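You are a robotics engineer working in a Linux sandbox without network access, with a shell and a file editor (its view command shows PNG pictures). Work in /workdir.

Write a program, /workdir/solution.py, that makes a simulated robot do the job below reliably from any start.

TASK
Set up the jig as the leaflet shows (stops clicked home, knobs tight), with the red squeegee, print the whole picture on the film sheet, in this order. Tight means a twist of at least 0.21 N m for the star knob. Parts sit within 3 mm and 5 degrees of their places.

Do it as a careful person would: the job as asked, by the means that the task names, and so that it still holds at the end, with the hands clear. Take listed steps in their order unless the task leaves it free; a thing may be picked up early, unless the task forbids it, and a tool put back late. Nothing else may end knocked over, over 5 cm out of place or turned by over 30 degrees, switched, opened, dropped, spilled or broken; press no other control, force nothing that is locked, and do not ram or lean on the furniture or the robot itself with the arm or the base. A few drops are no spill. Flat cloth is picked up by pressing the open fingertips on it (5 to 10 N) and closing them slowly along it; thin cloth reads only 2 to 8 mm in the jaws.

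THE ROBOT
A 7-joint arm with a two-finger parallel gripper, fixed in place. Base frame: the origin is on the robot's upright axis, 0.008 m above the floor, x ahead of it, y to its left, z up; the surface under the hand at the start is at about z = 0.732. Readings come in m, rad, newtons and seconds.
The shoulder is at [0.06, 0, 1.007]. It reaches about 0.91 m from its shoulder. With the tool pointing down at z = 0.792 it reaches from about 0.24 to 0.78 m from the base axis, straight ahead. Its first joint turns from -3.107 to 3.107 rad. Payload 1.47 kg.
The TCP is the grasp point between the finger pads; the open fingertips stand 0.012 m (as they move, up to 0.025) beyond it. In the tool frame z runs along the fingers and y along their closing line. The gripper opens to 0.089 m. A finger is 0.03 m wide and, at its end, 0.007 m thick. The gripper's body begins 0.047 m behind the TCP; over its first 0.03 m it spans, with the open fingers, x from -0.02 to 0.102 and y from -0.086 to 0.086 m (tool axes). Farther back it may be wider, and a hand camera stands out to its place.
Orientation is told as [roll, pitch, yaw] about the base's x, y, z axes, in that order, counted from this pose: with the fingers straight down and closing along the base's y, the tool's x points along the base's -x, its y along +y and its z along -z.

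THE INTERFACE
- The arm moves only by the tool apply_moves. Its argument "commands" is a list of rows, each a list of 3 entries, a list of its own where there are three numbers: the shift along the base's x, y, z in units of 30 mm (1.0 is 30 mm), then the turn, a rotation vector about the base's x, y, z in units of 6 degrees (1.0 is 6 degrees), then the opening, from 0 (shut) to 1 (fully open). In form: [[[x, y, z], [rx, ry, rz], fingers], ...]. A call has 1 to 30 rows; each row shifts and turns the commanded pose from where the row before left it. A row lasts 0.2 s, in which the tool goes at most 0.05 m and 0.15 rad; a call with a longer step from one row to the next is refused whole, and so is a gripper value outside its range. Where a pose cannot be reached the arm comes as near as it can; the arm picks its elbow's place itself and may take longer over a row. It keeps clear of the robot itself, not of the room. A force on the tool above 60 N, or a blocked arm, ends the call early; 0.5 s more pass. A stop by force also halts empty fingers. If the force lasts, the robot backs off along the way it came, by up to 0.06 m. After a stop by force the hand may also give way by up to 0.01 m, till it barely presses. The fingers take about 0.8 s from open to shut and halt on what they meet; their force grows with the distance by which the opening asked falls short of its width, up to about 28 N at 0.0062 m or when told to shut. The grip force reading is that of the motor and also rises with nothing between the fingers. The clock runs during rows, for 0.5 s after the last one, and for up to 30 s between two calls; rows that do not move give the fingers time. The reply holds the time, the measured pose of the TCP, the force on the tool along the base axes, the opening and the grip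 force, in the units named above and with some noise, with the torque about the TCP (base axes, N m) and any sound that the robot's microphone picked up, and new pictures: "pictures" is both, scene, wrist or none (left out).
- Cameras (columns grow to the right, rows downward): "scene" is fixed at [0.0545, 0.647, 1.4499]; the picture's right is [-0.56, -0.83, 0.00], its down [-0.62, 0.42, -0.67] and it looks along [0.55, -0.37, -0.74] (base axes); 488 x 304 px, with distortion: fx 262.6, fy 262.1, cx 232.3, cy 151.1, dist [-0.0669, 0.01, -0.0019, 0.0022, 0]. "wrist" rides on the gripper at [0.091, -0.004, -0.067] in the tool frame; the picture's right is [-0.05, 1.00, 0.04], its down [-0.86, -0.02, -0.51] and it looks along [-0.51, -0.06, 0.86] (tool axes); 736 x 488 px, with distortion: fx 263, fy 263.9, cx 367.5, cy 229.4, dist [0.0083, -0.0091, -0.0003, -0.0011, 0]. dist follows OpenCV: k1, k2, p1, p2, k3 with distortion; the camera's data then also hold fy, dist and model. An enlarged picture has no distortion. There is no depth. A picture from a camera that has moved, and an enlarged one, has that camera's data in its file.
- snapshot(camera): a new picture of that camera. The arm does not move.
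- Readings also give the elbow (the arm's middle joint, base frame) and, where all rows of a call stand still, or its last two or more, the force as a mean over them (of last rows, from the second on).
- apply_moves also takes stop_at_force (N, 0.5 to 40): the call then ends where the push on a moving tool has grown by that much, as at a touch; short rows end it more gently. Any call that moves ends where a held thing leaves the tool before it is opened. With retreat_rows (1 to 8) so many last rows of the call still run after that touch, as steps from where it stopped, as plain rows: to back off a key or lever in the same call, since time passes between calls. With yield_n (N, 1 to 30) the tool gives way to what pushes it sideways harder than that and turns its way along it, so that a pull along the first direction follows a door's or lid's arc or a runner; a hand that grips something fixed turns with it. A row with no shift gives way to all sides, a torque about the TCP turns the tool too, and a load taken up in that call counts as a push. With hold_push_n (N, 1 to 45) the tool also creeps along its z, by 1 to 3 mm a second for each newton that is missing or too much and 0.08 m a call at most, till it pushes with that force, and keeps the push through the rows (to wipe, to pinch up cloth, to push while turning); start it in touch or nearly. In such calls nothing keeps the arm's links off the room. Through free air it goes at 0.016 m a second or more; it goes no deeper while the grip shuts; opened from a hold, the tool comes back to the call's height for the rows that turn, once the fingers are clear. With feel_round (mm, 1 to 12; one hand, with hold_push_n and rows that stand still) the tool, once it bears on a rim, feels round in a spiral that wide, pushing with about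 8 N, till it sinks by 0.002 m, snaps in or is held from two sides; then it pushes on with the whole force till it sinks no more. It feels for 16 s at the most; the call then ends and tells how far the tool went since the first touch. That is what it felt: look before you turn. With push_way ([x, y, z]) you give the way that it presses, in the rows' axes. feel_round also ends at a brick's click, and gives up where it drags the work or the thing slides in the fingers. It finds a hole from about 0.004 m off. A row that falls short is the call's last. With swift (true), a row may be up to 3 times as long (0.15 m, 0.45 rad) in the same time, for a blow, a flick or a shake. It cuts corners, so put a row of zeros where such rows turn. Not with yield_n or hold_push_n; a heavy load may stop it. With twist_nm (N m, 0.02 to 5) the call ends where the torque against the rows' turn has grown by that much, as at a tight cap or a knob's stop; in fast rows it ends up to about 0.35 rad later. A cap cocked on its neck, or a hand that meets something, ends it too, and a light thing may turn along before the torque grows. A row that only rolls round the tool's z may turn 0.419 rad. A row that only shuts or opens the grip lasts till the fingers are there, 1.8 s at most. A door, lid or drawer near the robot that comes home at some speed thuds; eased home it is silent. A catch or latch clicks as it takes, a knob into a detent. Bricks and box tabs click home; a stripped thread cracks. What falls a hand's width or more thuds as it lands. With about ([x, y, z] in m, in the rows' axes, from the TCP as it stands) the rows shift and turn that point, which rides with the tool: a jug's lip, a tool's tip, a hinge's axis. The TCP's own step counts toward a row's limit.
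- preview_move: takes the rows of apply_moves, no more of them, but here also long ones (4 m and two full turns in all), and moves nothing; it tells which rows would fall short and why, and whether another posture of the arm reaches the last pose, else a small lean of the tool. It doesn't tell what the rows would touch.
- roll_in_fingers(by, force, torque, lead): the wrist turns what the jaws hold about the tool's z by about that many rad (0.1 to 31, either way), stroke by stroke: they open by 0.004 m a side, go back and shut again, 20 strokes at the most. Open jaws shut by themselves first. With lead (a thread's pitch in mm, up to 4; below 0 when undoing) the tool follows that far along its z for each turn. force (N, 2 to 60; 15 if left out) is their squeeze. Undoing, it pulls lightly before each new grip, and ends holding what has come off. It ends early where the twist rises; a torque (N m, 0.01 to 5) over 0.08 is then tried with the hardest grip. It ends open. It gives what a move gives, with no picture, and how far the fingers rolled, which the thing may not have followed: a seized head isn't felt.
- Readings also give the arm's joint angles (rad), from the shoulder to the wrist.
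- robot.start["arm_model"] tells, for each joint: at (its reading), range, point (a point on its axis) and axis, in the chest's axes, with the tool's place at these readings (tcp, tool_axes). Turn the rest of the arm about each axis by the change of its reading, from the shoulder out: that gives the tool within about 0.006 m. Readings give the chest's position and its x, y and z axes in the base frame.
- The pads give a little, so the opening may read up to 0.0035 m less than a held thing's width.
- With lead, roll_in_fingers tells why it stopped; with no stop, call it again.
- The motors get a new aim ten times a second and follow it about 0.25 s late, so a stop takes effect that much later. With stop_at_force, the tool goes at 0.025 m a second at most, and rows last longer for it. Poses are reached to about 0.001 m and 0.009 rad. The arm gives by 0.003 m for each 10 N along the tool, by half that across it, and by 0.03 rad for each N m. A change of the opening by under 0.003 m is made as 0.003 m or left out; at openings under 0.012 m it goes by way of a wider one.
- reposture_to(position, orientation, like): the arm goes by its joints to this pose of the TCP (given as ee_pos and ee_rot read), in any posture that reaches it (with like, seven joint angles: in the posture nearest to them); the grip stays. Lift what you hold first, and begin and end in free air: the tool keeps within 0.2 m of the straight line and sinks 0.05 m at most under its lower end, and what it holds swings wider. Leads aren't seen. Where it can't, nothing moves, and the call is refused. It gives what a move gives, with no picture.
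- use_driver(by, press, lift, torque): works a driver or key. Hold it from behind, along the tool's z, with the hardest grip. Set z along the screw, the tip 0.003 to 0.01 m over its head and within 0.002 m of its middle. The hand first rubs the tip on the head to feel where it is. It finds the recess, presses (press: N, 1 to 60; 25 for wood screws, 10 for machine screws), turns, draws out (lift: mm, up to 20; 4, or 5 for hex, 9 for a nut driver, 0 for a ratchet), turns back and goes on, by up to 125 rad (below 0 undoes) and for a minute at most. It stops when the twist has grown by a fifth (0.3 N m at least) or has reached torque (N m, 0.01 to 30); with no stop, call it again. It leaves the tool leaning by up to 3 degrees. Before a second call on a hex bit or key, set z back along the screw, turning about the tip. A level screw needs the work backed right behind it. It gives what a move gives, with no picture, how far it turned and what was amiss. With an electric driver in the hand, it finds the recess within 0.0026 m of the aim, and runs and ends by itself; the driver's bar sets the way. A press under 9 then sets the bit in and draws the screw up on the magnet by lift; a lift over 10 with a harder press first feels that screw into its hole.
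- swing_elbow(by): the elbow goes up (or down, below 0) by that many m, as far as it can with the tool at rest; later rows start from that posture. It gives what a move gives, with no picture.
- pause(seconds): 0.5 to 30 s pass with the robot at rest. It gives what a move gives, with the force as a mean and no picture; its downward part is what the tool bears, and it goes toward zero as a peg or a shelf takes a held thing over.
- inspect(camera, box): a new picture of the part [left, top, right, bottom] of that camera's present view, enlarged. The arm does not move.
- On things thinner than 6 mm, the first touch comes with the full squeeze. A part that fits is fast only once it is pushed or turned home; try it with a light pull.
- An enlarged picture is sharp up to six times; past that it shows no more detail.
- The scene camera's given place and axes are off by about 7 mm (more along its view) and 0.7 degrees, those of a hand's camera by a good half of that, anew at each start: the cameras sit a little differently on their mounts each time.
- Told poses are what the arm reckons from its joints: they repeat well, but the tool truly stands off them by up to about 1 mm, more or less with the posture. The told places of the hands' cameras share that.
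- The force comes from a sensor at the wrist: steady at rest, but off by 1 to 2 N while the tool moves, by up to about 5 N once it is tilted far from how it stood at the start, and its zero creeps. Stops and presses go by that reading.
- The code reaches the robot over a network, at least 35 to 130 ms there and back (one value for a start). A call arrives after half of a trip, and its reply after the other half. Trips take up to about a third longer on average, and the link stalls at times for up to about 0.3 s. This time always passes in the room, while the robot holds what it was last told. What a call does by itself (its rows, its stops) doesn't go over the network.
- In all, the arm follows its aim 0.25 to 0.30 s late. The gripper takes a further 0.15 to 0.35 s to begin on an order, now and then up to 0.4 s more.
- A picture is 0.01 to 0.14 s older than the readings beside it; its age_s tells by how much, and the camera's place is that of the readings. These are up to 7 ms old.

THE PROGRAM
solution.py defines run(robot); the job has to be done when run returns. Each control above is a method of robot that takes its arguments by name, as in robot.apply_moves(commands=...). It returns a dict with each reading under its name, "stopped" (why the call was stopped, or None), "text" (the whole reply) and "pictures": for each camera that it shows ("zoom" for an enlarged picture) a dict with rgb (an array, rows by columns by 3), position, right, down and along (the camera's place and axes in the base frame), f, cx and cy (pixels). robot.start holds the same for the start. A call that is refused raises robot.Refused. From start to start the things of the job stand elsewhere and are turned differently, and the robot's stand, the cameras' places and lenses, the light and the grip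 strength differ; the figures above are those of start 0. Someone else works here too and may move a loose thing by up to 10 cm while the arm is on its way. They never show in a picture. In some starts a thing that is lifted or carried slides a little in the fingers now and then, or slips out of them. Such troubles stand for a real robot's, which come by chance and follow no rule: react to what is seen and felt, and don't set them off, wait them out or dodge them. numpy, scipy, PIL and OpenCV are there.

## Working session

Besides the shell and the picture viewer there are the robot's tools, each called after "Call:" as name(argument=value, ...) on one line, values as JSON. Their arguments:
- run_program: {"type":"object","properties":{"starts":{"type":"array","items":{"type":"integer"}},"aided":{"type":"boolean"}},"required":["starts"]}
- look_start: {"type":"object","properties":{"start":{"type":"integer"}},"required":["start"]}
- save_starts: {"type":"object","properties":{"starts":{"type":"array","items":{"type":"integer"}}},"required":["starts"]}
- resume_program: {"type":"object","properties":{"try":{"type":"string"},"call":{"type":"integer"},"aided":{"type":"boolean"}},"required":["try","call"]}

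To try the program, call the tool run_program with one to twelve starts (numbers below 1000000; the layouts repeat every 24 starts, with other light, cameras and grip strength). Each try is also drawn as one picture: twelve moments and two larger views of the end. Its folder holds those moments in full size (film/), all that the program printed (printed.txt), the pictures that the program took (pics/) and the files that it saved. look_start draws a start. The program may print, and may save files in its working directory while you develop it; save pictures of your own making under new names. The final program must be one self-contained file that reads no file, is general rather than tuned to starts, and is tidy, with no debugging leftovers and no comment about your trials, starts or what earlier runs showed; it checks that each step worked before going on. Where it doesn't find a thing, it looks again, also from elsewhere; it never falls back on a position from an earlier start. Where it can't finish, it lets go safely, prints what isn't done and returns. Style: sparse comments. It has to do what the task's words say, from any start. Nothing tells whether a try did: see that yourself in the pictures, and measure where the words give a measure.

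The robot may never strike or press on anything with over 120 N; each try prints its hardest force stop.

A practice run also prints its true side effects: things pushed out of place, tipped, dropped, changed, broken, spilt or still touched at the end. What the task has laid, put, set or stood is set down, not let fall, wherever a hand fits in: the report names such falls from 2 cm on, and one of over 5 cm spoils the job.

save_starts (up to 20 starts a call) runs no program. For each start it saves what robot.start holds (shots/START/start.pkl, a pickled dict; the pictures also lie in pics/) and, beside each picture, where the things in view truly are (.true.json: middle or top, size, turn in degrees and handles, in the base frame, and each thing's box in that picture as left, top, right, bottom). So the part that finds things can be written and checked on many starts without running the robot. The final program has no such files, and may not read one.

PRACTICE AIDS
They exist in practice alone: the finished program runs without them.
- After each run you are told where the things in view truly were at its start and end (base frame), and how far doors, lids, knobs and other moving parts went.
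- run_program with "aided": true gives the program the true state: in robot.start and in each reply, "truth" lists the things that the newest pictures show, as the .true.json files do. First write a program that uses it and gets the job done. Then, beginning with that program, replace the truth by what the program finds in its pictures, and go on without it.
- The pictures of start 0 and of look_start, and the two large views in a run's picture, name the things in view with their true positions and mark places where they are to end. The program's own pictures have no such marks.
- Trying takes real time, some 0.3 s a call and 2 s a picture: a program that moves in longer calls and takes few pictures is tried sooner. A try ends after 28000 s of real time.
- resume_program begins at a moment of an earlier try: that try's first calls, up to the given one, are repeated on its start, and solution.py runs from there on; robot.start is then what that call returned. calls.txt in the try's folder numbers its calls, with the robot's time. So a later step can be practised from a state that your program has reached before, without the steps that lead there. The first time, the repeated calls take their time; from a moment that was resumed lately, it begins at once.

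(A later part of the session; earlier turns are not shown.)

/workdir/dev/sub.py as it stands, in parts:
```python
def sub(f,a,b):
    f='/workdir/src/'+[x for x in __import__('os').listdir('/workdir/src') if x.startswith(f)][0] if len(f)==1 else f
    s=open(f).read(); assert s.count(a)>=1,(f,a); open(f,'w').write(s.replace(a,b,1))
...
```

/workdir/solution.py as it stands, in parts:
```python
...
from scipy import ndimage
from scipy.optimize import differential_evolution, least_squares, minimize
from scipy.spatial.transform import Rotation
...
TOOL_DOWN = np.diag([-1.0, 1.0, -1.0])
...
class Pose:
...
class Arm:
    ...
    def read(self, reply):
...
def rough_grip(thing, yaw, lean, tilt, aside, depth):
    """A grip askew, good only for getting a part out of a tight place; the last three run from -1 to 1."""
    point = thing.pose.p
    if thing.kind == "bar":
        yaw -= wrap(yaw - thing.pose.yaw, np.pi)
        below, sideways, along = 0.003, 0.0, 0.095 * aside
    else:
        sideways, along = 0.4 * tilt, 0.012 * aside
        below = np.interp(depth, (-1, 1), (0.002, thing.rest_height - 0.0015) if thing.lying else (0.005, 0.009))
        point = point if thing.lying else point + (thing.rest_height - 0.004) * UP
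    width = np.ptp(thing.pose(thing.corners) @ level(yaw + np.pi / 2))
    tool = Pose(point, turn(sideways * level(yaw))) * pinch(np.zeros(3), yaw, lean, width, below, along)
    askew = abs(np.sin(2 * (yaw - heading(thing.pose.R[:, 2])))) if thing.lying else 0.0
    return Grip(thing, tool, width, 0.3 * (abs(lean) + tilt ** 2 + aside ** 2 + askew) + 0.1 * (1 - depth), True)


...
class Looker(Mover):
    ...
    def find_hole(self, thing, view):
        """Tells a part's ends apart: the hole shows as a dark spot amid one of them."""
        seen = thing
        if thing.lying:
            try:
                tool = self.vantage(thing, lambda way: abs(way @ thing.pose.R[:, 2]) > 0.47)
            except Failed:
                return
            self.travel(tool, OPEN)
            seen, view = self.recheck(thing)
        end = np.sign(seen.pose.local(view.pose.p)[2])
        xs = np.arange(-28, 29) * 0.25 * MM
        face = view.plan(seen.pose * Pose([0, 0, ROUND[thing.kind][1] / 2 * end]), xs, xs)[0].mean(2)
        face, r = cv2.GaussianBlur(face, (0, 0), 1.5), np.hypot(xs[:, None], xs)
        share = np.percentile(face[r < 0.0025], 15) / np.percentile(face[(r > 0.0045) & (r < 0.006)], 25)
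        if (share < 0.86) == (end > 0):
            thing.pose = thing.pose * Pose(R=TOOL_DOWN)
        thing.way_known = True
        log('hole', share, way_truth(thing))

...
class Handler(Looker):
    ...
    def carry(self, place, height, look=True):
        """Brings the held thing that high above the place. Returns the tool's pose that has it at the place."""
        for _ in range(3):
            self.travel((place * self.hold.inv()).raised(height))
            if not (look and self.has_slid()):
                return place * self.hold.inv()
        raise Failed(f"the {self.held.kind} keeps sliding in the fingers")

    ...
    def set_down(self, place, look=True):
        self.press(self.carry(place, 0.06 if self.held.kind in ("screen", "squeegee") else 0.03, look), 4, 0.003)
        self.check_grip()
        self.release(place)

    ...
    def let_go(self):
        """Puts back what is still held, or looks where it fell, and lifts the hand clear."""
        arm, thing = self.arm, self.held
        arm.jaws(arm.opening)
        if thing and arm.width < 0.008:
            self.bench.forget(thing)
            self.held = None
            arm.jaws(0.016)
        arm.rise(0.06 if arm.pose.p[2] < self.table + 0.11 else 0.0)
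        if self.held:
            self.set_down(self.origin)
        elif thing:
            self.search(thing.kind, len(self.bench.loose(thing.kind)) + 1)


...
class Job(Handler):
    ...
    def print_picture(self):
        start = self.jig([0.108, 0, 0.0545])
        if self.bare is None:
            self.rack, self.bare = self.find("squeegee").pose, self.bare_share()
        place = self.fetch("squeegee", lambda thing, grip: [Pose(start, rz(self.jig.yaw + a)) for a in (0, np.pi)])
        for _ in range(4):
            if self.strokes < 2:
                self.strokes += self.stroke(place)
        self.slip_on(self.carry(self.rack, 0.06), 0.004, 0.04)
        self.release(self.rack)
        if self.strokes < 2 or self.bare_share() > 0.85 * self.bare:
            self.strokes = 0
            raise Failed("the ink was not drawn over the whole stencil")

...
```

```bash
cd /workdir && cat src/e_shapes.py src/f_see.py
```

```text
def rings(*profile, sides=40):
    angles = np.arange(sides) * 2 * np.pi / sides
    return np.array([(r * np.cos(a), r * np.sin(a), z) for r, z in profile for a in angles]) * MM


def knob_pieces():
    angles = np.radians(np.arange(-18, 19, 4.5))
    lobe = np.array([(14.3 + 2.0 * np.cos(6 * a)) * level(a) for a in angles] + [vec(8, 7.5, 0), vec(8, -7.5, 0)]) * MM
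    lobe = np.r_[lobe + 3 * MM * UP, lobe + 12.5 * MM * UP]
    return [rings((9, -13), (9, 3)), rings((12.3, 3), (12.3, 12.5))] + [lobe @ rz(k * np.pi / 3) for k in range(6)]


def centred(x, y, z):
    return (-x / 2, x / 2), (-y / 2, y / 2), (-z / 2, z / 2)


# Each thing in its own frame: round ones about z, a stop's hole toward -z, the screen's ink toward +x.
ROUND = {"stop": (0.008, 0.021), "spacer": (0.009, 0.027), "knob": (0.0165, 0.026)}
BOXES = {
    "bar": [centred(0.220, 0.040, 0.009)],
    "screen": [((-0.145, 0.145), (y - 0.0125, y + 0.0125), (-0.0125, 0.0125)) for y in (-0.1025, 0.1025)]
    + [((x - 0.0125, x + 0.0125), (-0.115, 0.115), (-0.0125, 0.0125)) for x in (-0.1325, 0.1325)]
    + [((-0.125, 0.125), (-0.095, 0.095), (-0.0125, -0.0105))],
    "squeegee": [((-0.011, 0.011), (-0.075, 0.075), (-0.025, 0.049)), centred(0.008, 0.15, 0.098)],
    "holder": [((-0.024, 0.024), (-0.086, 0.086), (0, 0.009))]
    + [((-0.024, 0.024), (y - 0.014, y + 0.014), (0, 0.058)) for y in (-0.072, 0.072)],
    "leaflet": [((-0.004, 0.29), (-0.199, 0.199), (-0.06, 0.003))],
    "wall": [((0.45, 0.6), (-1, 1), (0, 1)), ((0.37, 0.6), (0.25, 1), (0, 0.09))],
    "column": [((-0.065, 0.065), (-0.065, 0.065), (-0.4, 0.05))],
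    "jig": [PLATE + ((-PLATE_HEIGHT, 0),)] + [strip + ((0, STRIP_HEIGHT),) for strip in STRIPS]
    + [((p[0] - 0.003, p[0] + 0.003), (p[1] - 0.003, p[1] + 0.003), (0, h))
       for places, h in ((PINS, PIN_HEIGHT), (STUDS, STUD_HEIGHT)) for p in places],
}
PIECES = {"stop": [rings((8, -10.5), (8, 9.2), (7, 10.5))], "spacer": [rings((9, -13.5), (9, 13.5))],
          "knob": knob_pieces(), **{kind: [box_corners(*b) for b in boxes] for kind, boxes in BOXES.items()},
          "squeegee": [np.concatenate([box_corners((-x, x), (-0.075, 0.075), (-0.025, z)) for x, z in ((0.011, 0.046), (0.008, 0.049))])]}
MESH = (-0.120, 0.095), (-0.090, 0.090)
ON_SIDE = turn([0, np.pi / 2, 0])


class Thing:
    def __init__(self, kind, pose, quality=1.0, size=1.0):
        self.kind, self.pose, self.quality = kind, pose, quality
        self.boxes = size * np.array(BOXES.get(kind, []))
        self.pieces = [size * piece for piece in PIECES[kind]]
        self.corners = np.concatenate(self.pieces)
        self.fixed = kind in ("jig", "holder", "leaflet", "wall", "column")
        self.way_known = self.fallen = False
        self.failures, self.bad_grips = 0, []

    @property
    def lying(self):
        return self.kind in ROUND and abs(self.pose.R[2, 2]) < 0.7

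    @property
    def upside_down(self):
        return self.kind in ("stop", "knob") and self.pose.R[2, 2] < -0.7

    @property
    def rest_height(self):
        """How high its middle is above its lowest point."""
        return -np.min(self.corners @ self.pose.R[2])

    def distances(self, points):
        """How far the points are from each of the thing's pieces; below zero within it."""
        q = self.pose.local(points)
        if self.kind in ROUND:
            radius, height = ROUND[self.kind]
            gaps = [np.c_[np.hypot(q[:, 0], q[:, 1]) - radius, np.abs(q[:, 2]) - height / 2]]
        else:
            gaps = [np.maximum(np.min(box, 1) - q, q - np.max(box, 1)) for box in self.boxes]
        return np.array([np.linalg.norm(np.maximum(g, 0), axis=1) + np.minimum(g.max(1), 0) for g in gaps])

    def distance(self, points):
        return self.distances(points).min(0)

    def points(self):
        if self.kind in ROUND:
            radius, height = np.array(ROUND[self.kind]) / MM
            return rings(*[(radius, z) for z in np.linspace(-height / 2, height / 2, 5)], sides=16)
        return np.concatenate([skin((x, y, z[0]), (x, y, z[1]), 0.012) for x, y, z in self.boxes])

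    def hulls(self, view, chosen=True):
        for piece in itertools.compress(self.pieces, np.broadcast_to(chosen, len(self.pieces))):
            if view.pose.local(self.pose(piece))[:, 2].max() > 0:
                pixels = view.project(self.pose(piece))
                order = cv2.convexHull(pixels.astype(np.float32), returnPoints=False)[:, 0]
                yield piece[order], pixels[order]

    def mask(self, view, grow=0.0, chosen=True):
        mask = np.zeros(view.rgb.shape[:2], np.uint8)
        rim = int(min(2 * grow * view.f[0] / max(view.pose.local(self.pose.p)[2], 0.1), 200))
        for _, pixels in self.hulls(view, chosen):
            hull = np.round(pixels).astype(np.int32)
            cv2.fillConvexPoly(mask, hull, 1)
            if rim:
                cv2.polylines(mask, [hull], True, 1, rim)
        return mask > 0

    def outline(self, view, count=150):
        """Evenly spread points of the thing, in its own frame, that lie on its outline in the view, with the normals there."""
        hulls = list(self.hulls(view))
        if not hulls:
            return np.zeros((0, 3)), np.zeros((0, 2))
        corners, pixels = (np.concatenate(part) for part in zip(*hulls))
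        firsts = np.cumsum([0] + [len(hull) for hull, _ in hulls])
        following = np.arange(1, len(pixels) + 1)
        following[firsts[1:] - 1] = firsts[:-1]
        sides = pixels[following] - pixels
        normals = unit(np.c_[sides[:, 1], -sides[:, 0]])
        ends, gap = np.r_[0, np.cumsum(np.linalg.norm(sides, axis=1))], 2 * np.ptp(pixels, axis=0).sum() / count
        at = np.interp(np.arange(gap / 4, ends[-1], gap / 2), ends, np.arange(len(ends)))
        i, share = at.astype(int) % len(pixels), at[:, None] % 1
        spots = pixels[i] + share * sides[i] + 0.3 * normals[i]
        free = np.maximum.reduceat(spots @ normals.T - np.sum(pixels * normals, 1), firsts[:-1], axis=1).min(1) > 0
        kept = np.flatnonzero(free)[np.unique(spots[free] // gap @ (1, 1e4), return_index=True)[1]]
        return (corners[i] + share * (corners[following[i]] - corners[i]))[kept], normals[i][kept]

    def mesh_border(self, view):
        """The same for the border of a screen's teal area, which the frame hides in part."""
        eye, opening, parts = self.pose.local(view.pose.p), centred(0.24, 0.18, 0)[:2], []
        for (own, z), (other, other_z) in itertools.permutations([(MESH, -0.0103), (opening, 0.012)]):
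            edges = rectangle_edges(*own, z)
            through = eye + (edges[:, 0] - eye) * (eye[2] - other_z) / (eye[2] - z)
            parts.append(edges[within(through[:, 0], through[:, 1], other, 0.0005)])
        edges, R = np.concatenate(parts), self.pose.R
        return edges[:, 0], view.edge_normals(self.pose(edges[:, 0]), edges[:, 1] @ R.T, edges[:, 2] @ R.T)[1]
def ramp(x, low, high):
    return np.clip((x - low) / (high - low), 0, 1).astype(np.float32)


def tint(view, kind):
    """How much each pixel has the colour of this kind of thing: 0 like the table, about 1 or more on such a thing."""
    tone = np.log((cv2.GaussianBlur(view.rgb, (0, 0), 0.5 + view.f[0] / 2000) + 4) / (view.table + 4))
    red, yellow, dark = tone[..., 0] - tone[..., 1], tone[..., 1] - tone[..., 2], -tone.mean(2)
    if kind in ("stop", "squeegee"):
        value = (red - 0.7 * np.maximum(yellow, 0) - 0.1) / (0.45 if kind == "stop" else 0.32)
    elif kind == "spacer":
        value = (yellow - 0.8 * np.maximum(red - 0.25, 0) - 0.1) / 0.38
    elif kind == "bar":
        value = (np.minimum(-yellow - 0.3 * red, -1.3 * yellow) - 0.15) / 0.4
    elif kind == "screen":
        value = np.minimum((-red - 0.4 * np.maximum(yellow, 0) + 0.2) / 0.5, 1)
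    else:
        value = (dark - 1.5 * np.maximum(yellow, -0.15) - 3 * np.maximum(np.abs(red + 0.03) - 0.08, 0) - 0.1) / 0.6
    return np.clip(value, 0, 3).astype(np.float32)


def flat_move(pose, x):
    return Pose(pose.p + vec(x[0], x[1], 0), rz(x[2]) @ pose.R)


def slide(hold, change):
    """A pose in the tool frame, after as much of the change as the pads allow."""
    return Pose(change.p * (1, 0, 1), turn(turn_of(change.R) * (0, 1, 0))) * hold


def free_move(pose, x):
    return Pose(pose.p + x[:3], turn(x[3:6]) @ pose.R)


ANYHOW = {"move": free_move, "spread": (0.1, 0.1, 0.1, 1, 1, 1)}


class Shot:
    """A view as it shows one kind of thing: how much each pixel has its colour, and which pixels count."""

    def __init__(self, view, kind, valid=None):
        self.view, self.kind, self.tint = view, kind, tint(view, kind)
        self.image = np.minimum(self.tint, 1)
        self.valid = view.clear > 0 if valid is None else valid

    def only(self, pixels):
        shot = copy.copy(self)
        shot.valid = self.valid & pixels
        return shot

    def counts(self, pixels):
        return self.view.shows(pixels) & (self.view.sample(self.valid.view(np.uint8), pixels, cv2.INTER_NEAREST) > 0)

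    def cover(self, thing, hidden=False):
        """The share of the thing that is in plain view, and how much of that has its colour."""
        mask = thing.mask(self.view)
        whole = self.view.shows(self.view.project(thing.pose(thing.corners))).mean()
        shown = mask & self.valid & np.logical_not(hidden)
        return min(whole, shown.sum() / max(mask.sum(), 1)), float(self.image[shown].mean()) if shown.any() else 0.0

    def depth(self, thing):
        """How deep the colour is where the thing is palest."""
        inside = self.tint[thing.mask(self.view) & self.valid]
        return float(np.percentile(np.r_[inside[inside > 0.5], 1], 35))

    def edges(self, thing, span, least):
        """Points of the thing's outline, the edges found for them, their normals; and how many there should be."""
        view = self.view
        points, normals = thing.mesh_border(view) if thing.kind == "screen" else thing.outline(view)
        if len(points) < 20:
            return (points[:0], normals[:0], normals[:0]), 20
        pixels = view.project(thing.pose(points))
        found, strength = view.find_edges(pixels, normals, span, self.tint, self.depth(thing))
        shown = self.counts(pixels)
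        good = shown & (strength > 0.02)
        return (points[good], found[good], normals[good]), max(shown.sum(), least * len(shown))

    def align(self, things, reach):
        """Shifts each guess by up to so many mm to where edges run most along its outline. Returns how well they do."""
        def fading(patch, faint):
            fade = np.dstack([-ndimage.gaussian_filter(patch, 0.7, order) for order in ((0, 1), (1, 0))])
            return fade / np.maximum(np.linalg.norm(fade, axis=2, keepdims=True), faint)

        view, scores = self.view, []
        middle, scale = view.project(things[0].pose.p), view.scale(things[0].pose.p) * MM
        grid, shifts = np.mgrid[-40:41, -40:41].T, np.mgrid[-reach:reach + 1, -reach:reach + 1].T.reshape(-1, 1, 2)
        tint, light = (view.sample(image, middle + scale * grid) for image in (self.tint, view.light))
        rim = ramp(ndimage.maximum_filter(tint, 3), 0.2, 0.6)[..., None]
        field = np.dstack([fading(tint, 0.07), rim * fading(np.log(light), 0.05), self.counts(middle + scale * grid)])
        for thing in things:
            points, normals = thing.outline(view, 80)
            at = view.sample(field, (view.project(thing.pose(points)) - middle) / scale + 40 + shifts)
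            agree = np.maximum(np.sum(at[..., :2] * normals, 2), np.abs(np.sum(at[..., 2:4] * normals, 2))) ** 8
            score = np.sum(agree * at[..., 4], 1) / np.maximum(at[..., 4].sum(1), 0.75 * len(points))
            thing.pose = Pose(view.on_level(middle + scale * shifts[score.argmax(), 0], thing.pose.p[2]), thing.pose.R)
            scores.append(score.max())
        return np.array(scores)


def fit_outline(shots, thing, reaches, move=flat_move, spread=(0.015, 0.015, 3), least=0.28):
    """Moves the thing till its outline lies on the edges in the shots. Returns the share of the outline that does."""
    def misses(x):
        pose = move(start, x)
        return np.concatenate([np.sum((shot.view.project(pose(points)) - found) * normals, 1) + np.tanh(x[-1])
                               for shot, (points, found, normals) in zip(shots, edges)] + [x / (*spread, 0.4)])

    if move is flat_move and thing.kind in ("stop", "spacer") and not thing.lying:
        spread = (*spread[:2], 1e-6)
    start, x = thing.pose, np.zeros(len(spread) + 1)
    for reach in reaches:
        span = max(2.0, reach * shots[0].view.scale(start.p))
        edges, counts = zip(*(shot.edges(thing, span, least) for shot in shots))
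        if sum(len(points) for points, _, _ in edges) < 15:
            return 0.0
        x = robust_fit(misses, x, 0.3 + 0.12 * span, len(x))
        thing.pose = move(start, x)
    depths = np.concatenate([shot.view.pose.local(thing.pose(points))[:, 2] for shot, (points, _, _) in zip(shots, edges)])
    slack = np.maximum(1.0, (0.6 if thing.kind in ROUND else 0.9) * MM * shots[0].view.f[0] / np.maximum(depths, 0.04))
    return np.sum(np.abs(misses(x)[:-len(x)]) < slack) / sum(counts)


def wrong_way(view, pose):
    """How unlike the rest of the screen's frame the place of the rail at the ink's end looks."""
    def tone(xs, ys):
        plan, valid = view.plan(pose * Pose([0, 0, 0.0125]), np.linspace(*xs, 20), np.linspace(*ys, 20))
        return [np.log(np.median(plan[valid], 0) + 4)] if valid.mean() > 0.25 else []

    wood, rail = tone((-0.1, 0.1), (0.096, 0.11)) + tone((-0.1, 0.1), (-0.11, -0.096)), tone((0.128, 0.14), (-0.1, 0.1))
    if not wood or not rail:
        return np.nan
    off = rail[0] - np.mean(wood, 0)
    return 0.25 * abs(off.mean()) + norm(np.diff(off))


def fit_screen(shots, mesh, **freedom):
    """The teal mesh gives the screen's pose but for a half turn; the frame reaches farther at the ink's end."""
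    fits = [Thing("screen", mesh * Pose(R=rz(flip)) * Pose([-np.mean(MESH[0]), 0, 0])) for flip in (0, np.pi)]
    for fit in fits:
        fit.quality = fit_outline(shots, fit, (0.02, 0.008, 0.003, 0.002), least=0.6, **freedom)
    doubt = np.nansum([wrong_way(shot.view, fits[0].pose) - wrong_way(shot.view, fits[1].pose) for shot in shots])
    screen = fits[int(doubt > 0)]
    screen.way_known = abs(doubt) > 0.05
    return screen


def fit_fallen(shots, middle, yaw):
    """Fits of a large thing that lies anyhow, with its middle and its length roughly as given."""
    kind = shots[0].kind
    if kind == "screen":
        return [fit_screen(shots, Pose(middle, rz(yaw + k * np.pi / 2)), **ANYHOW) for k in range(2)]
    across = rz(0 if kind == "bar" else np.pi / 2)
    fits = [Thing(kind, Pose(middle, rz(yaw) @ turn([roll, 0, 0]) @ across)) for roll in (0, 0.7, -0.7, np.pi / 2)]
    for fit in fits:
        fit.quality = fit_outline(shots, fit, (0.02, 0.008, 0.003, 0.002), **ANYHOW)
        if fit.pose.R[2, 2] < 0:
            fit.pose = fit.pose * Pose(R=TOOL_DOWN)
    return fits


def rests(kind):
    """The axes that a round part may rest in: standing, and all others."""
    if kind != "knob":
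        return [np.eye(3)], [rz(k * np.pi / 9) @ ON_SIDE for k in range(9)]
    standing = [rz(k * np.pi / 15) for k in range(5)]
    lying = [rz(k * np.pi / 9) @ turn([0, tilt, 0]) @ rz(np.pi / 6) for k in range(18) for tilt in (1.17, np.pi / 2)]
    return standing, [axes @ TOOL_DOWN for axes in standing] + lying


def fit_round(shot, pixel, ground, on_pin=False):
    """The round part that best explains the patch of colour at this pixel."""
    fits = []
    for ways, weight in zip(rests(shot.kind), (1,) if on_pin else (0.9, 1) if shot.kind == "stop" else (1, 0.9)):
        guesses = [Thing(shot.kind, Pose(R=axes)) for axes in ways]
        for guess in guesses:
            guess.pose.p = shot.view.on_level(pixel, ground + guess.rest_height)
        for k in np.argsort(-shot.align(guesses, 12))[:2]:
            thing = guesses[k]
            edges = fit_outline([shot], thing, (0.002, 0.001)) * shot.align([thing], 0)[0]
            shown, colour = shot.cover(thing)
            thing.quality = weight * np.sqrt(edges) * min(1, colour / 0.7) * min(1, shown / 0.7)
            fits.append(thing)
        if max(t.quality for t in fits) > 0.8:
            break
    return max(fits, key=lambda t: t.quality)


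def patches(plan, radius):
    """Middles of the patches in a plan that stand out from most of what is around them, the plainest first."""
    inner, fine = (cv2.GaussianBlur(plan.astype(np.float32), (0, 0), k * radius) for k in (0.5, 0.2))
    ring = [np.roll(fine, np.round((radius + 5) * level(k * np.pi / 6)[:2]).astype(int), (0, 1)) for k in range(12)]
    lead = inner - np.sort(ring, 0)[5:9].mean(0)
    peaks = (lead == ndimage.maximum_filter(lead, int(2 * radius))) & (lead > 0.3) & (inner > 0.5)
    return np.argwhere(peaks)[np.argsort(-lead[peaks])]
```

```bash
cd /workdir && cat src/g_bench.py; cat dev/inj.py dev/full.py dev/tap.py dev/f.sh dev/e.sh dev/c.sh
```

```text
PARTS = {"screen": 1, "bar": 2, "stop": 3, "spacer": 4, "knob": 4}
BENCH = (-0.215, 0.46), (-0.74, 0.70)


class Bench:
    """What is known to be on the table."""

    def __init__(self, jig, shoulder):
        self.top = jig.raised(-PLATE_HEIGHT)
        self.things = [Thing("jig", jig), Thing("wall", self.top), Thing("column", Pose(shoulder))]
        self.colours = {}

    def all(self, *kinds):
        return [t for t in self.things if t.kind in kinds]

    def loose(self, kind):
        return [t for t in self.all(kind) if not t.fixed]

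    def forget(self, *things):
        self.things = [t for t in self.things if t not in things]

    def ground(self, point, but=None):
        """The height of whatever a small part at this place would rest on."""
        z = self.top.p[2]
        for thing in self.all("jig", "screen", "bar"):
            x, y, _ = thing.pose.local(point)
            for box in BOXES[thing.kind]:
                if thing is not but and np.ptp(box[0]) > 0.01 and within(x, y, box[:2]):
                    z = max(z, thing.pose.p[2] + box[2][1])
        return z

    def bears(self, points):
        x, y, _ = self.top.local(points).T
        return within(x, y, BENCH, -0.05).all()

    def gap(self, points, room, skip=(), most=0.03):
        """The least distance from the points to the things, less the room that each point asks for."""
        for thing in self.things:
            if thing not in skip:
                corners = thing.pose(thing.corners)
                outside = np.maximum(corners.min(0) - points, points - corners.max(0)).max(1)
                near = outside - room < most
                if near.any():
                    most = min(most, np.min(thing.distance(points[near]) - room[near]))
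        return most

    def plain(self, view, kinds, grow=0.004):
        """The pixels that neither the hand nor things of these kinds take up."""
        valid = view.clear > 0
        for thing in self.all(*kinds):
            valid &= ~thing.mask(view, grow)
        return valid

    def open_to(self, view, kind):
        """The pixels where nothing stands that has a colour like this kind's."""
        alike = {"stop": ("squeegee", "holder"), "spacer": ("holder",)}.get(kind, ())
        valid = self.plain(view, ("leaflet", *alike), 0.002)
        for thing in self.all(kind):
            if thing.fixed:
                valid &= ~thing.mask(view, 0.002)
        return valid

    def unhidden(self, view, thing, skip=()):
        """The pixels where neither the hand nor another thing is in front of this thing."""
        points = thing.pose(thing.points())
        points = points[::len(points) // 80 + 1]
        rays = points + np.arange(0.005, 0.15, 0.003)[:, None, None] * unit(view.pose.p - points)
        valid = self.open_to(view, thing.kind)
        for other in self.things:
            if other not in (thing, *skip) and (thing.kind, other.kind) != ("squeegee", "holder"):
                valid &= ~other.mask(view, 0.0015, other.distances(rays.reshape(-1, 3)).min(1)[:len(other.pieces)] < 0)
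        return valid

    def in_sight(self, view, thing):
        ray = thing.pose.p + np.arange(0, 0.15, 0.004)[:, None] * unit(view.pose.p - thing.pose.p)
        return all(t.distance(ray).min() > 0 for t in self.all("squeegee", "holder", "screen", "jig") if t is not thing)

    def balance(self, view):
        """Gives the view the table's colour, from itself or else from the last such picture that showed it."""
        pixels = np.stack(np.meshgrid(*[np.arange(4, n, 8) for n in view.size.astype(int)]), -1).reshape(-1, 2)
        x, y, _ = self.top.local(view.on_level(pixels, self.top.p[2])).T
        bare = self.plain(view, set(PIECES) - {"wall", "column"})[pixels[:, 1], pixels[:, 0]] & within(x, y, BENCH, -0.06)
        enlarged = not view.dist.any()
        if bare.sum() > 300:
            self.colours[enlarged] = np.median(view.rgb[pixels[bare, 1], pixels[bare, 0]], 0)
        view.table = self.colours.get(enlarged, self.colours.get(False, np.median(view.rgb, (0, 1))))
        return view

    def plan(self, view, image, height, cell):
        xs, ys = (np.arange(*span, cell) for span in BENCH)
        plan, valid = view.plan(self.top.raised(height), xs, ys, image)
        eye = self.top.local(view.pose.p)
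        steep = np.hypot(xs[:, None] - eye[0], ys - eye[1]) < 1.3 * (eye[2] - height)
        return plan * (valid & steep), xs, ys

    def find_leaflet(self, view):
        """Its eight drawings on white give its place."""
        u, v = (grid.ravel() for grid in np.meshgrid(np.arange(0.008, 0.28, 0.014), np.arange(-0.19, 0.195, 0.014)))
        darkness = {0.056: (1, 0.8, 0.35, 0.45), 0.178: (0.3, 0.45, 0.45, 1)}
        pattern = -sum(dark * within(u - row, v - column, centred(0.056, 0.072, 0)[:2])
                       for row in darkness for column, dark in zip((-0.142, -0.047, 0.047, 0.142), darkness[row]))
        pattern[within(u, v, ((0.017, 0.103), (-0.185, -0.1)))] = -1
        light = cv2.GaussianBlur(view.light, (0, 0), view.f[0] / 80)
        slope = turn([0, -np.pi / 3, 0])

        def scores(spots, yaw, size):
            pixels = view.project(self.top(spots[:, None] + size * np.c_[u, v, 0 * u] @ (rz(yaw) @ slope).T))
            shown = view.shows(pixels) + 1e-6
            a, b = (shown * (t - np.sum(t * shown, 1, keepdims=True) / shown.sum(1, keepdims=True))
                    for t in (view.sample(light, pixels), pattern))
            return np.sum(unit(a) * unit(b), 1) * np.minimum(shown.mean(1) / 0.7, 1)

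        def misfit(x):
            return (x[3] - 1.07) ** 2 - scores(vec([x[0], x[1], 0]), *x[2:])[0]

        spots = np.array(list(itertools.product(np.arange(0.2, 0.42, 0.012), np.arange(-0.25, 0.25, 0.012), [0])))
        guesses = [np.r_[spots[scores(spots, yaw, size).argmax(), :2], yaw, size]
                   for yaw in np.arange(-0.35, 0.36, 0.07) for size in (1.0, 1.07, 1.14)]
        fit = min((minimize(misfit, x, method="Nelder-Mead") for x in sorted(guesses, key=misfit)[:3]), key=lambda r: r.fun)
        log('leaflet', fit.x, fit.fun)
        if fit.fun < -0.55:
            self.forget(*self.all("leaflet"))
            self.things.append(Thing("leaflet", self.top * Pose([*fit.x[:2], 0], rz(fit.x[2]) @ slope), size=fit.x[3]))

    def spot_screen(self, shot):
        def paint(x, y):
            return 1.5 * within(x + middle, y, MESH) - 0.5 * within(x + middle, y, MESH, 0.02)

        middle = np.mean(MESH[0])
        teal = (ramp(shot.image, 0.55, 0.85) - 0.3) * self.plain(shot.view, ("bar", "leaflet"))
        score, x, y, yaw = best_match(*self.plan(shot.view, teal, 0.01, 0.005), paint, 0.175, np.radians(np.arange(0, 180, 3)))
        if score > 0.2:
            ground = PLATE_HEIGHT + STRIP_HEIGHT if within(x, y, PLATE) else 0.0
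            yield fit_screen([shot], self.top * Pose([x, y, ground + 0.0125], rz(yaw)))

    def find_squeegee(self, views):
        """Only its top shows red at that height from every side. It stands in its holder."""
        def paint(x, y):
            top = BOXES["squeegee"][0][:2]
            return 1.4 * within(x, y, top) - 0.4 * within(x, y, top, 0.012)

        shots = [Shot(view, "squeegee") for view in views]
        red, seen = 1, 0
        for shot in shots:
            plan, xs, ys = self.plan(shot.view, shot.image + 1, 0.105, 0.003)
            red, seen = np.minimum(red, np.where(plan > 0, plan - 1, 1)), seen + (plan > 0)
        score, x, y, yaw = best_match(red * (seen >= min(2, len(views))), xs, ys, paint, 0.1, np.radians(np.arange(-90, 90, 2)))
        if score < 0.3:
            return None
        squeegee = Thing("squeegee", self.top * Pose([x, y, 0.057], rz(yaw)))
        squeegee.quality = fit_outline(shots, squeegee, (0.008, 0.004, 0.002))
        log('squeegee', score, squeegee.quality, self.top.local(squeegee.pose.p))
        self.forget(*self.all("squeegee", "holder"))
        self.things += [squeegee, Thing("holder", squeegee.pose.raised(-0.057))]
        return squeegee

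    def spot_round(self, shot):
        view, kind = shot.view, shot.kind
        radius, height = ROUND[kind]
        middle = 0.6 * height
        plan, xs, ys = self.plan(view, shot.tint * shot.valid, middle, 0.002)
        for i, j in patches(plan, radius / 0.002)[:10]:
            spot = self.top([xs[i], ys[j], middle])
            pixel = view.project(spot)
            grounds = {self.ground(view.on_level(pixel, spot[2] + h)) for h in (0, PLATE_HEIGHT, 0.046)}
            fits = [fit_round(shot, pixel, ground) for ground in grounds]
            fits = [t for t, ground in zip(fits, grounds) if abs(self.ground(t.pose.p) - ground) < 0.004]
            yield from sorted(fits, key=lambda t: -t.quality)[:1]

    def spot_bars(self, shot):
        def paint(x, y):
            return 1.5 * within(x, y, top) - 0.5 * within(x, y, top, 0.006)

        view, top = shot.view, BOXES["bar"][0][:2]
        plan, xs, ys = self.plan(view, ((shot.image - 0.5) * shot.valid).astype(np.float32), 0.009, 0.003)
        for _ in range(2):
            if (plan > 0).sum() < 300:
                return
            _, x, y, yaw = best_match(plan + 0.6 * np.maximum(plan, 0), xs, ys, paint, 0.125, np.radians(np.arange(0, 180, 3)))
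            bar = Thing("bar", self.top * Pose([x, y, 0.0045], rz(yaw)))
            plain = shot.only(self.unhidden(view, bar, self.loose("bar")))
            edges = fit_outline([plain], bar, (0.008, 0.003, 0.002), least=0.5)
            bar.quality = edges * min(1, plain.cover(bar)[1] / 0.8) * min(1, shot.cover(bar)[0] / 0.8)
            yield bar
            q = (np.stack(np.meshgrid(xs, ys, [0], indexing="ij"), -1)[:, :, 0] - [x, y, 0]) @ rz(yaw)
            plan[within(q[..., 0], q[..., 1], top, 0.003)] = -0.5

    def spot(self, shot):
        return {"bar": self.spot_bars, "screen": self.spot_screen}.get(shot.kind, self.spot_round)(shot)

    def stray_shot(self, view, kind):
        """The view without the known things that have this kind's colour."""
        alike = ("stop", "holder") if kind == "squeegee" else ("bar",)
        return Shot(view, kind, self.plain(view, ("leaflet", *alike), 0.003))

    def stray_patch(self, shot):
        """The middle and the way of the largest patch of the colour, if it is large; else None."""
        plan, xs, ys = self.plan(shot.view, shot.image * shot.valid, 0.025, 0.003)
        solid = ndimage.binary_opening(plan > 0.8)
        labels = ndimage.label(ndimage.binary_dilation(solid, iterations=8))[0] * solid
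        sizes = np.bincount(labels[solid], minlength=1)
        if sizes.max() < 130:
            return None
        (i, j), (a, b), angle = cv2.minAreaRect(np.argwhere(labels == sizes.argmax()).astype(np.float32))
        return self.top([xs[0] + 0.003 * i, ys[0] + 0.003 * j, 0.025]), self.top.yaw + np.radians(angle + 90 * (b > a))

    def update(self, view):
        """Takes in the loose parts that the view shows and drops those that are gone. Returns the doubtful ones."""
        doubtful = []
        for kind, count in PARTS.items():
            if len(self.all(kind)) - len(self.loose(kind)) == count:
                self.forget(*self.loose(kind))
                continue
            shot, seen = Shot(view, kind, self.open_to(view, kind)), []
            spotted = [t for t in self.spot(shot) if self.in_sight(view, t)]
            doubtful += [t for t in spotted if t.quality <= 0.64]
            for new in [t for t in spotted if t not in doubtful]:
                apart = {"bar": 0.03, "screen": np.inf}.get(kind, 0.014)
                same = [t for t in self.all(kind) if norm((t.pose.p - new.pose.p)[:2]) < apart]
                old = same[0] if same else new
                if not same:
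                    self.things.append(new)
                    log('   new', kind, (self.top.local(new.pose.p) * 1000).round(), round(new.quality, 2), new.pose.R[2, 2].round())
                elif not old.fixed and not old.fallen:
                    if new.quality > old.quality or new.quality > 0.8 and norm(old.pose.p - new.pose.p) > 0.004:
                        self.shift(old, new)
                seen.append(old)
            for old in self.loose(kind):
                if old not in seen and self.in_sight(view, old):
                    nearer = [t.mask(view) for t in self.all("squeegee", "holder", *ROUND) if t is not old]
                    shown, colour = shot.cover(old, np.any(nearer, 0))
                    if shown > {"bar": 0.45, "screen": 0.85}.get(kind, 0.7) and colour < (0.6 if kind == "bar" else 0.3):
                        log('   gone', kind, (self.top.local(old.pose.p) * 1000).round(), shown, colour)
                        self.forget(old)
        return doubtful

    @staticmethod
    def shift(old, new):
        """Gives a known thing its newly measured pose, keeping which way round it is."""
        axis = 0 if old.kind == "bar" else 2
        agree = old.pose.R[:, axis] @ new.pose.R[:, axis]
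        old.way_known = new.way_known or old.way_known and abs(agree) > 0.9 and norm(old.pose.p - new.pose.p) < 0.014
        flip = np.diag([-1.0, -1, 1]) if old.kind == "bar" else np.diag([1.0, -1, -1])
        old.pose = Pose(new.pose.p, new.pose.R @ flip) if agree < 0 and (old.kind == "bar" or old.way_known) else new.pose
        old.quality = new.quality
Work = Job
def run(robot):
    G['job'] = w = Job(Tap(robot)); G['drop'] = dict(p=0.6, stop=3, screen=1, spacer=3, bar=2, knob=3)
    try: w.work()
    except Exception: log(traceback.format_exc()); print('CRASH', traceback.format_exc()[-300:])
Work = Job
def run(robot):
    G['job'] = w = Job(Tap(robot))
    try: w.work()
    except Exception: log(traceback.format_exc()); print('CRASH', traceback.format_exc()[-300:])


import sys, traceback
np.set_printoptions(suppress=True, precision=4, linewidth=200)
_log = open('log.txt', 'w')
G = {'n': 0, 'truth': None, 'job': None}
def log(*a):
    print(*a, file=_log, flush=True)
_print = print
def print(*a, **k):
    _print(*a, **k)
    if 'file' not in k: _print('>>', *a, file=_log, flush=True)
class Tap:
    def __init__(s, r):
        s.r = r; s.start = r.start; s.Refused = r.Refused; G['truth'] = r.start.get('truth')
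    def __getattr__(s, name):
        def call(**kw):
            G['n'] += 1
            who = '/'.join(f.name for f in traceback.extract_stack()[:-1] if f.filename == __file__ and f.name not in ('run', '_run', 'follow', '<lambda>', 'work', 'attempt', 'fetch', 'move', 'look', 'zoom', 'fit'))
            try: d = inject(s.r, name, kw) or getattr(s.r, name)(**kw)
            except s.Refused as e:
                log(G['n'], who, name, 'REFUSED', e, np.round(kw.get('like', 0), 2)); G['n'] -= 1; raise
            if 'truth' in d: G['truth'] = d['truth']
            job = G['job']
            if 'ee_pos' in d:
                J = getattr(job, 'jig', None) or Pose()
                known = ('time_s', 'ee_', 'force:', 'ft_', 'grip_', 'grasp_', 'joint', 'elbow', 'chest')
                extra = [l for l in d['text'].splitlines() if not l.startswith(known)]
                o = {k: (len(v) if k == 'commands' else np.round(v, 3).tolist()) for k, v in kw.items() if name != 'reposture_to'}
                log(G['n'], f"{d['time_s']:.0f}s", who, '' if name == 'apply_moves' else name, ' '.join(f'{k[:7]}={v}' for k, v in o.items()), 'p', (J.local(d['ee_pos']) * 1000).round(1), 'r', d['ee_rot'],
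                    'F', (np.array(d['force']) @ J.R).round(1), 'T', (np.array(d['ft_torque']) @ J.R).round(2), f"w{d['grip_width']*1000:.1f} g{d['grasp_force']}", 'q', np.round(d['joint angles'], 1), *extra)
            for cam, pic in (d.get('pictures') or {}).items():
                a = job.arm; m = job.eye.calibration.mount; J = getattr(job, 'jig', None) or Pose()
                nm = f"i{G['n']:04d}"
                pickle.dump(dict(pic, rgb=cv2.imencode('.jpg', pic['rgb'], [cv2.IMWRITE_JPEG_QUALITY, 98, cv2.IMWRITE_JPEG_SAMPLING_FACTOR, cv2.IMWRITE_JPEG_SAMPLING_FACTOR_444])[1], p=a.pose.p, R=a.pose.R, width=a.width, q=a.joints, mount=(m.p, m.R), offsets=job.eye.calibration.offsets, axes=a.kin.forward(a.joints)[1:], jig=(J.p, J.R), truth=d.get('truth'), who=who, cam=kw.get('camera'), kind=cam), open(nm + '.pkl', 'wb'))
                log(G['n'], who, 'PIC', nm)
            return d
        return call
def save_state(w, name):
    d = dict(jig=(w.jig.p, w.jig.R), mount=(w.eye.calibration.mount.p, w.eye.calibration.mount.R), offsets=w.eye.calibration.offsets, colours=w.bench.colours, aim=(w.arm.aim.p, w.arm.aim.R), opening=w.arm.opening, n=G['n'],
             things=[(t.kind, t.pose.p, t.pose.R, t.quality, np.abs(t.corners).max() / np.abs(np.concatenate(PIECES[t.kind])).max(), t.fixed, t.way_known) for t in w.bench.things],
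             start={k: v for k, v in w.robot.start.items()}, held=w.held and (w.bench.things.index(w.held), w.hold.p, w.hold.R, w.origin.p, w.origin.R, 0))
    d['start'] = dict(d['start'], pictures={k: dict(v, rgb=v['rgb'].shape) for k, v in d['start']['pictures'].items()}); pickle.dump(d, open(name + '.state', 'wb')); log('STATE', name, 'after call', G['n'])
def load_state(robot, blob, cls=None):
    d = pickle.loads(blob); r = Tap(robot); now = r.start; r.start = d['start']
    for v in r.start['pictures'].values():
        if isinstance(v['rgb'], tuple): v['rgb'] = np.zeros(v['rgb'], np.uint8)
    w = G['job'] = (cls or Work)(r); w.arm.read(now if 'ee_pos' in now else r.pause(seconds=0.5)); w.arm.aim = Pose(*d['aim']); w.arm.opening = d['opening']; G['n'] += d['n']
    w.jig = Pose(*d['jig']); w.table = w.jig.p[2] - PLATE_HEIGHT; w.eye.calibration = calib(d); w.bench = Bench(w.jig, w.kin.shoulder); w.bench.colours = d['colours']; w.bench.things = []
    for k, p, R, q, size, f, wk in d['things']:
        t = Thing(k, Pose(p, R), q, size); t.fixed, t.way_known = f, wk; w.bench.things.append(t)
    if d.get('held'): i, p, R, op, oR, w.span = d['held']; w.held, w.hold, w.origin = w.bench.things[i], Pose(p, R), Pose(op, oR)
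    return w
def truth_of(t):
    c = [x for x in G['truth'] or [] if x['name'].endswith(t.kind)]
    return min(c, key=lambda x: norm(x['centre'] - t.pose.p)) if c else None
def scene_zoom(w, p, half=41):
    S = View(w.robot.start['pictures']['scene']); c = np.clip(S.project(p), [half + 1, half * .63 + 1], S.size - [half + 1, half * .63 + 1])
    w.robot.inspect(camera='scene', box=[int(c[0] - half), int(c[1] - half * .63), int(c[0] + half), int(c[1] + half * .63)])
def off_truth(w, t):
    x = truth_of(t)
    if not x: return ''
    d = np.array(x['centre']) - t.pose.p
    return f"TRUE-off {'tool' if w.held else 'jig'} {((d @ (w.arm.pose.R if w.held else w.jig.R)) * 1000).round(1)} tilt {x['tilt']}"
def way_truth(t):
    x = truth_of(t)
    return x and f"TRUE-way {level(np.radians(x['yaw'])) @ t.pose.R[:, 2]:.2f}"
def snap(w):
    w.robot.snapshot(camera='wrist'); scene_zoom(w, w.arm.pose.p, 60)
def jig_truth(jig):
    return any(t['name'] == 'film sheet' for t in G['truth'] or []) and f"TRUE-off {(jig.local(true_jig(G['truth']).p) * 1000).round(1)}"
def inject(r, name, kw):
    w = G['job']; D = G.get('drop')
    if not D or name != 'reposture_to' or not w.held or D.get(w.held.kind, 0) <= 0: return None
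    rng = G.setdefault('rng', np.random.default_rng(int(abs(w.jig.p.sum()) * 1e7) + G.get('seed', 0)))
    if rng.random() > D.get('p', 1): return None
    D[w.held.kind] -= 1; a = w.arm
    P = [w.kin.forward(q)[0] for q in np.linspace(a.joints, kw['like'], 200)]; path = [a.aim]
    for p in P:
        if norm(p.p - path[-1].p) > 0.042 or norm(turn_of(p.R @ path[-1].R.T)) > 0.11: path.append(p)
    path += [P[-1]]; k = int(rng.uniform(*D.get('span', (0, 0.9))) * (len(path) - 1)); path += [P[-1]] * 6
    rows = [a.row(p, q) for p, q in zip(path, path[1:])][:k + 5]
    for row in rows[k:]: row[2] = min(1.0, (a.width + 0.008) / OPEN)
    for i in range(0, len(rows), 30): r.apply_moves(commands=rows[i:i + 30]); G['n'] += 1
    d = r.apply_moves(commands=[[[0, 0, 0], [0, 0, 0], 0.0]]); log('INJECTED', w.held.kind, k, len(path) - 7)
    return dict(d, stopped='the held thing left the tool (injected)')
#!/bin/bash
# f.sh runno: failures in brief
for d in /workdir/runs/$1_start${2:-*}; do echo "== ${d##*/}"; awk '/^[0-9]+ /{n=$1} /^STEP/{s=$3 $4} /^(FAILED|INJECTED|located|Trace|CRASH)/{ $1=($1=="FAILED"?"":$1); if ($0!~/\(injected\)/) print n, s ":" $0}' $d/log.txt | sed -E 's/ (mount|fit_stop|fit_knob|print_picture) / /; s/the arm did not arrive .*left the tool.*/SLIP/; s/TRUE-off jig//; s/INJECTED.*/INJ/' | cut -c1-110 | awk '{k=$0; sub(/^[0-9]+ /,"",k); if (k==p) {c++} else { if (c) printf " (+%d)", c; printf "%s%s", (NR>1?" | ":""), $0; c=0}; p=k} END{if (c) printf " (+%d)", c; print ""}'; done
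#!/bin/bash
# e.sh run [from-step] [to-step]: events only
awk -v a="${2:-0}" -v b="${3:-99}" '/^STEP/{s=$2} s>=a && s<=b' /workdir/runs/$1/log.txt | awk '/^[0-9]+ .* PIC /{p=$1; next} /^[0-9]+ [0-9]+s /{if ($0 ~ /heard|left the|out of reach|blocked|above 60|slipp|REFUSED/) {i=match($0,/heard|stopped|out of reach/); print $1,$2,$3,substr($0,i,150)}; next} /^STATE/{next} /^(fit|FAILED|STEP)/{print p, $0; next} {print}' | sed -E 's/  +/ /g; s/\[ /[/g; s/([0-9]\.[0-9]{4})[0-9]+/\1/g; s/np.float(64|32)//g; s/TRUE-off/T/' | cut -c1-${4:-170}
#!/bin/bash
# c.sh run from to [cols]: calls and notes in that range
awk -v a=$2 -v b=$3 '/^[0-9]+ /{n=$1} n>=a && n<=b' /workdir/runs/$1/log.txt | grep -v -E ' PIC |^STATE' | sed -E -e 's/the force on the tool changed by as much as was asked.*/FORCE/; s/mean force[^]]*\]//; s/  */ /g; s/\[ /[/g; s/ \]/]/g; s/command=/n/; s/ push_wa=\[0, 0, -1\]//; s/TRUE-off/T/; s/([0-9]\.[0-9]{4})[0-9]+/\1/g; s/^([0-9]+ [0-9]+s) [a-z_]+\//\1 /' | if [ -z "$Q" ]; then sed -E 's/ r \[[^]]*\]//; s/ q \[[^]]*\]//; s/ T \[[^]]*\] w/ w/'; else cat; fi | cut -c1-${4:-220}
```

```bash
cd /workdir && cat dev/sub.py && python3 - <<'E'
exec(open('dev/sub.py').read())
sub('a', 'differential_evolution, least_squares, minimize', 'differential_evolution, minimize')
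sub('m', '''        if (share < 0.86) == (end > 0):
            thing.pose = thing.pose * Pose(R=TOOL_DOWN)
        thing.way_known = True
''', '''        thing.way_known = share < 0.7 or 0.9 < share < 1.2 or thing.failures > 1
        if thing.way_known and (share < 0.8) == (end > 0):
            thing.pose = thing.pose * Pose(R=TOOL_DOWN)
''')
sub('i', '(0.002, thing.rest_height - 0.0015)', '(0.003, thing.rest_height - 0.0015)')
sub('i', '0.1 * (1 - depth)', '0.2 * (1 - depth)')
sub('p', 'self.carry(self.rack, 0.06), 0.004, 0.04)', 'self.carry(self.rack, 0.06), 0.008, 0.04)')
sub('n', '''        if self.held:
            self.set_down(self.origin)''', '''        if self.held:
            thing.way_known = False
            self.set_down(self.origin)''')
E
grep -n "hole" runs/03[5-8]*/log.txt | grep -v PIC | grep "hole 0\|hole 1" | awk '{print $2}' | cut -c1-4 | sort -n | uniq -c | tr '\n' ' '; python3 dev/final.py; wc solution.py
```

```text
def sub(f,a,b):
    f='/workdir/src/'+[x for x in __import__('os').listdir('/workdir/src') if x.startswith(f)][0] if len(f)==1 else f
    s=open(f).read(); assert s.count(a)>=1,(f,a); open(f,'w').write(s.replace(a,b,1))
def redef(f,name,new):
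    import re,os
    f='/workdir/src/'+[x for x in os.listdir('/workdir/src') if x.startswith(f)][0]
    L=open(f).read().split('\n'); i=[k for k,l in enumerate(L) if re.match(rf' *(def|class) {name}[(:]',l)][0]; ind=len(L[i])-len(L[i].lstrip()); j=i+1
    while j<len(L) and (not L[j].strip() or len(L[j])-len(L[j].lstrip())>ind): j+=1
    while not L[j-1].strip(): j-=1
    open(f,'w').write('\n'.join(L[:i]+(new.strip('\n').split('\n') if new else [])+L[j+(not new):]))
      1 0.05       1 0.07       1 0.28       2 0.29       1 0.31       2 0.32       2 0.34       1 0.35       3 0.36       3 0.37       4 0.38       2 0.39       2 0.41       2 0.42       1 0.43       1 0.44       2 0.45       1 0.46       2 0.47       4 0.49       2 0.51       1 0.52       1 0.55       1 0.56       1 0.60       1 0.77      17 0.99      36 1.00      28 1.01      23 1.02      13 1.03       9 1.04       8 1.05       1 1.06       1 1.07       1 1.09       1 1.96 undefined set()
unused []
lines 2029 longest 138
 2029 11964 99435 solution.py
```

Call:
run_program(starts=[29,39])

```text
start 29: the program ran to its end; ended at 1742 s after 621 calls; force stops 0; side effects: none; picture: runs/039_start29/film.png
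truly, at the start (base frame, m): teal printing screen middle [0.013, 0.747, 0.744], turned -132.0 degrees; brass spacer middle [0.467, 0.151, 0.745], turned -30.0 degrees; brass spacer middle [0.608, 0.007, 0.745], turned -100.0 degrees; brass spacer middle [0.546, 0.431, 0.745], turned 141.0 degrees; brass spacer middle [0.401, 0.213, 0.745], turned -116.0 degrees; clamp bar middle [0.565, 0.182, 0.736], turned -45.0 degrees; clamp bar middle [0.659, 0.163, 0.736], turned -51.0 degrees; register stop middle [0.44, 0.299, 0.74], turned 124.0 degrees; register stop middle [0.355, 0.209, 0.74], turned 160.0 degrees; register stop middle [0.662, 0.397, 0.74], turned 58.0 degrees; star knob middle [0.355, 0.168, 0.745], turned -136.0 degrees; star knob middle [0.469, 0.264, 0.745], turned -88.0 degrees; star knob middle [0.407, 0.273, 0.745], turned 37.0 degrees; star knob middle [0.523, 0.316, 0.745], turned -132.0 degrees; red squeegee middle [0.63, 0.351, 0.789], turned -39.0 degrees; film sheet middle [0.301, 0.423, 0.75], its own corners [[0.166, 0.392, 0.75], [0.297, 0.284, 0.75], [0.437, 0.454, 0.75], [0.305, 0.562, 0.75]], 100% lying open
truly, at the end (base frame, m): teal printing screen middle [0.307, 0.429, 0.764], turned -39.0 degrees; clamp bar middle [0.208, 0.511, 0.781], turned -40.0 degrees; clamp bar middle [0.404, 0.349, 0.781], turned -39.0 degrees; register stop middle [0.45, 0.51, 0.76], turned -87.0 degrees; register stop middle [0.357, 0.586, 0.76], turned -13.0 degrees; star knob middle [0.351, 0.283, 0.799], turned -140.0 degrees; star knob middle [0.458, 0.414, 0.799], turned -79.0 degrees; star knob middle [0.262, 0.575, 0.799], turned 104.0 degrees; star knob middle [0.154, 0.444, 0.799], turned -163.0 degrees; red squeegee middle [0.631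, 0.352, 0.789], turned -39.0 degrees; film sheet middle [0.301, 0.423, 0.75], its own corners [[0.166, 0.392, 0.75], [0.297, 0.284, 0.75], [0.437, 0.454, 0.75], [0.305, 0.562, 0.75]], 100% lying open; leaflet middle [0.562, 0.654, 0.862], turned -41.0 degrees
The jig is set up and the picture is printed.

start 39: the program ran to its end; ended at 1493 s after 501 calls; force stops 0; side effects: none; picture: runs/039_start39/film.png
truly, at the start (base frame, m): teal printing screen middle [0.434, 0.433, 0.748], turned -73.0 degrees; brass spacer middle [0.743, -0.181, 0.749], turned 108.0 degrees; brass spacer middle [0.357, -0.209, 0.749], turned 122.0 degrees; brass spacer middle [0.714, -0.261, 0.749], turned -147.0 degrees; brass spacer middle [0.494, -0.237, 0.749], turned 127.0 degrees; clamp bar middle [0.452, -0.301, 0.74], turned -87.0 degrees; clamp bar middle [0.455, -0.403, 0.74], turned -100.0 degrees; register stop middle [0.679, 0.028, 0.743], turned 60.0 degrees; register stop middle [0.555, -0.177, 0.743], turned -80.0 degrees; register stop middle [0.491, -0.129, 0.743], turned 98.0 degrees; star knob middle [0.359, -0.446, 0.748], turned 54.0 degrees; star knob middle [0.817, -0.176, 0.748], turned -32.0 degrees; star knob middle [0.472, -0.481, 0.748], turned 52.0 degrees; star knob middle [0.676, -0.035, 0.748], turned -71.0 degrees; red squeegee middle [0.64, -0.216, 0.792], turned -84.0 degrees; film sheet middle [0.457, 0.067, 0.754], its own corners [[0.339, 0.141, 0.754], [0.357, -0.028, 0.754], [0.575, -0.006, 0.754], [0.558, 0.163, 0.754]], 100% lying open
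truly, at the end (base frame, m): teal printing screen middle [0.465, 0.069, 0.768], turned -84.0 degrees; clamp bar middle [0.453, 0.195, 0.785], turned -84.0 degrees; clamp bar middle [0.479, -0.058, 0.785], turned -84.0 degrees; register stop middle [0.624, 0.024, 0.764], turned 132.0 degrees; register stop middle [0.612, 0.143, 0.764], turned -43.0 degrees; star knob middle [0.563, -0.05, 0.802], turned 95.0 degrees; star knob middle [0.368, 0.186, 0.802], turned -25.0 degrees; star knob middle [0.394, -0.067, 0.802], turned 92.0 degrees; star knob middle [0.537, 0.203, 0.802], turned -88.0 degrees; red squeegee middle [0.64, -0.216, 0.792], turned -84.0 degrees; film sheet middle [0.457, 0.067, 0.754], its own corners [[0.339, 0.141, 0.754], [0.357, -0.028, 0.754], [0.575, -0.006, 0.754], [0.558, 0.163, 0.754]], 100% lying open; leaflet middle [0.822, 0.208, 0.859], turned -74.0 degrees
The jig is set up and the picture is printed.
```

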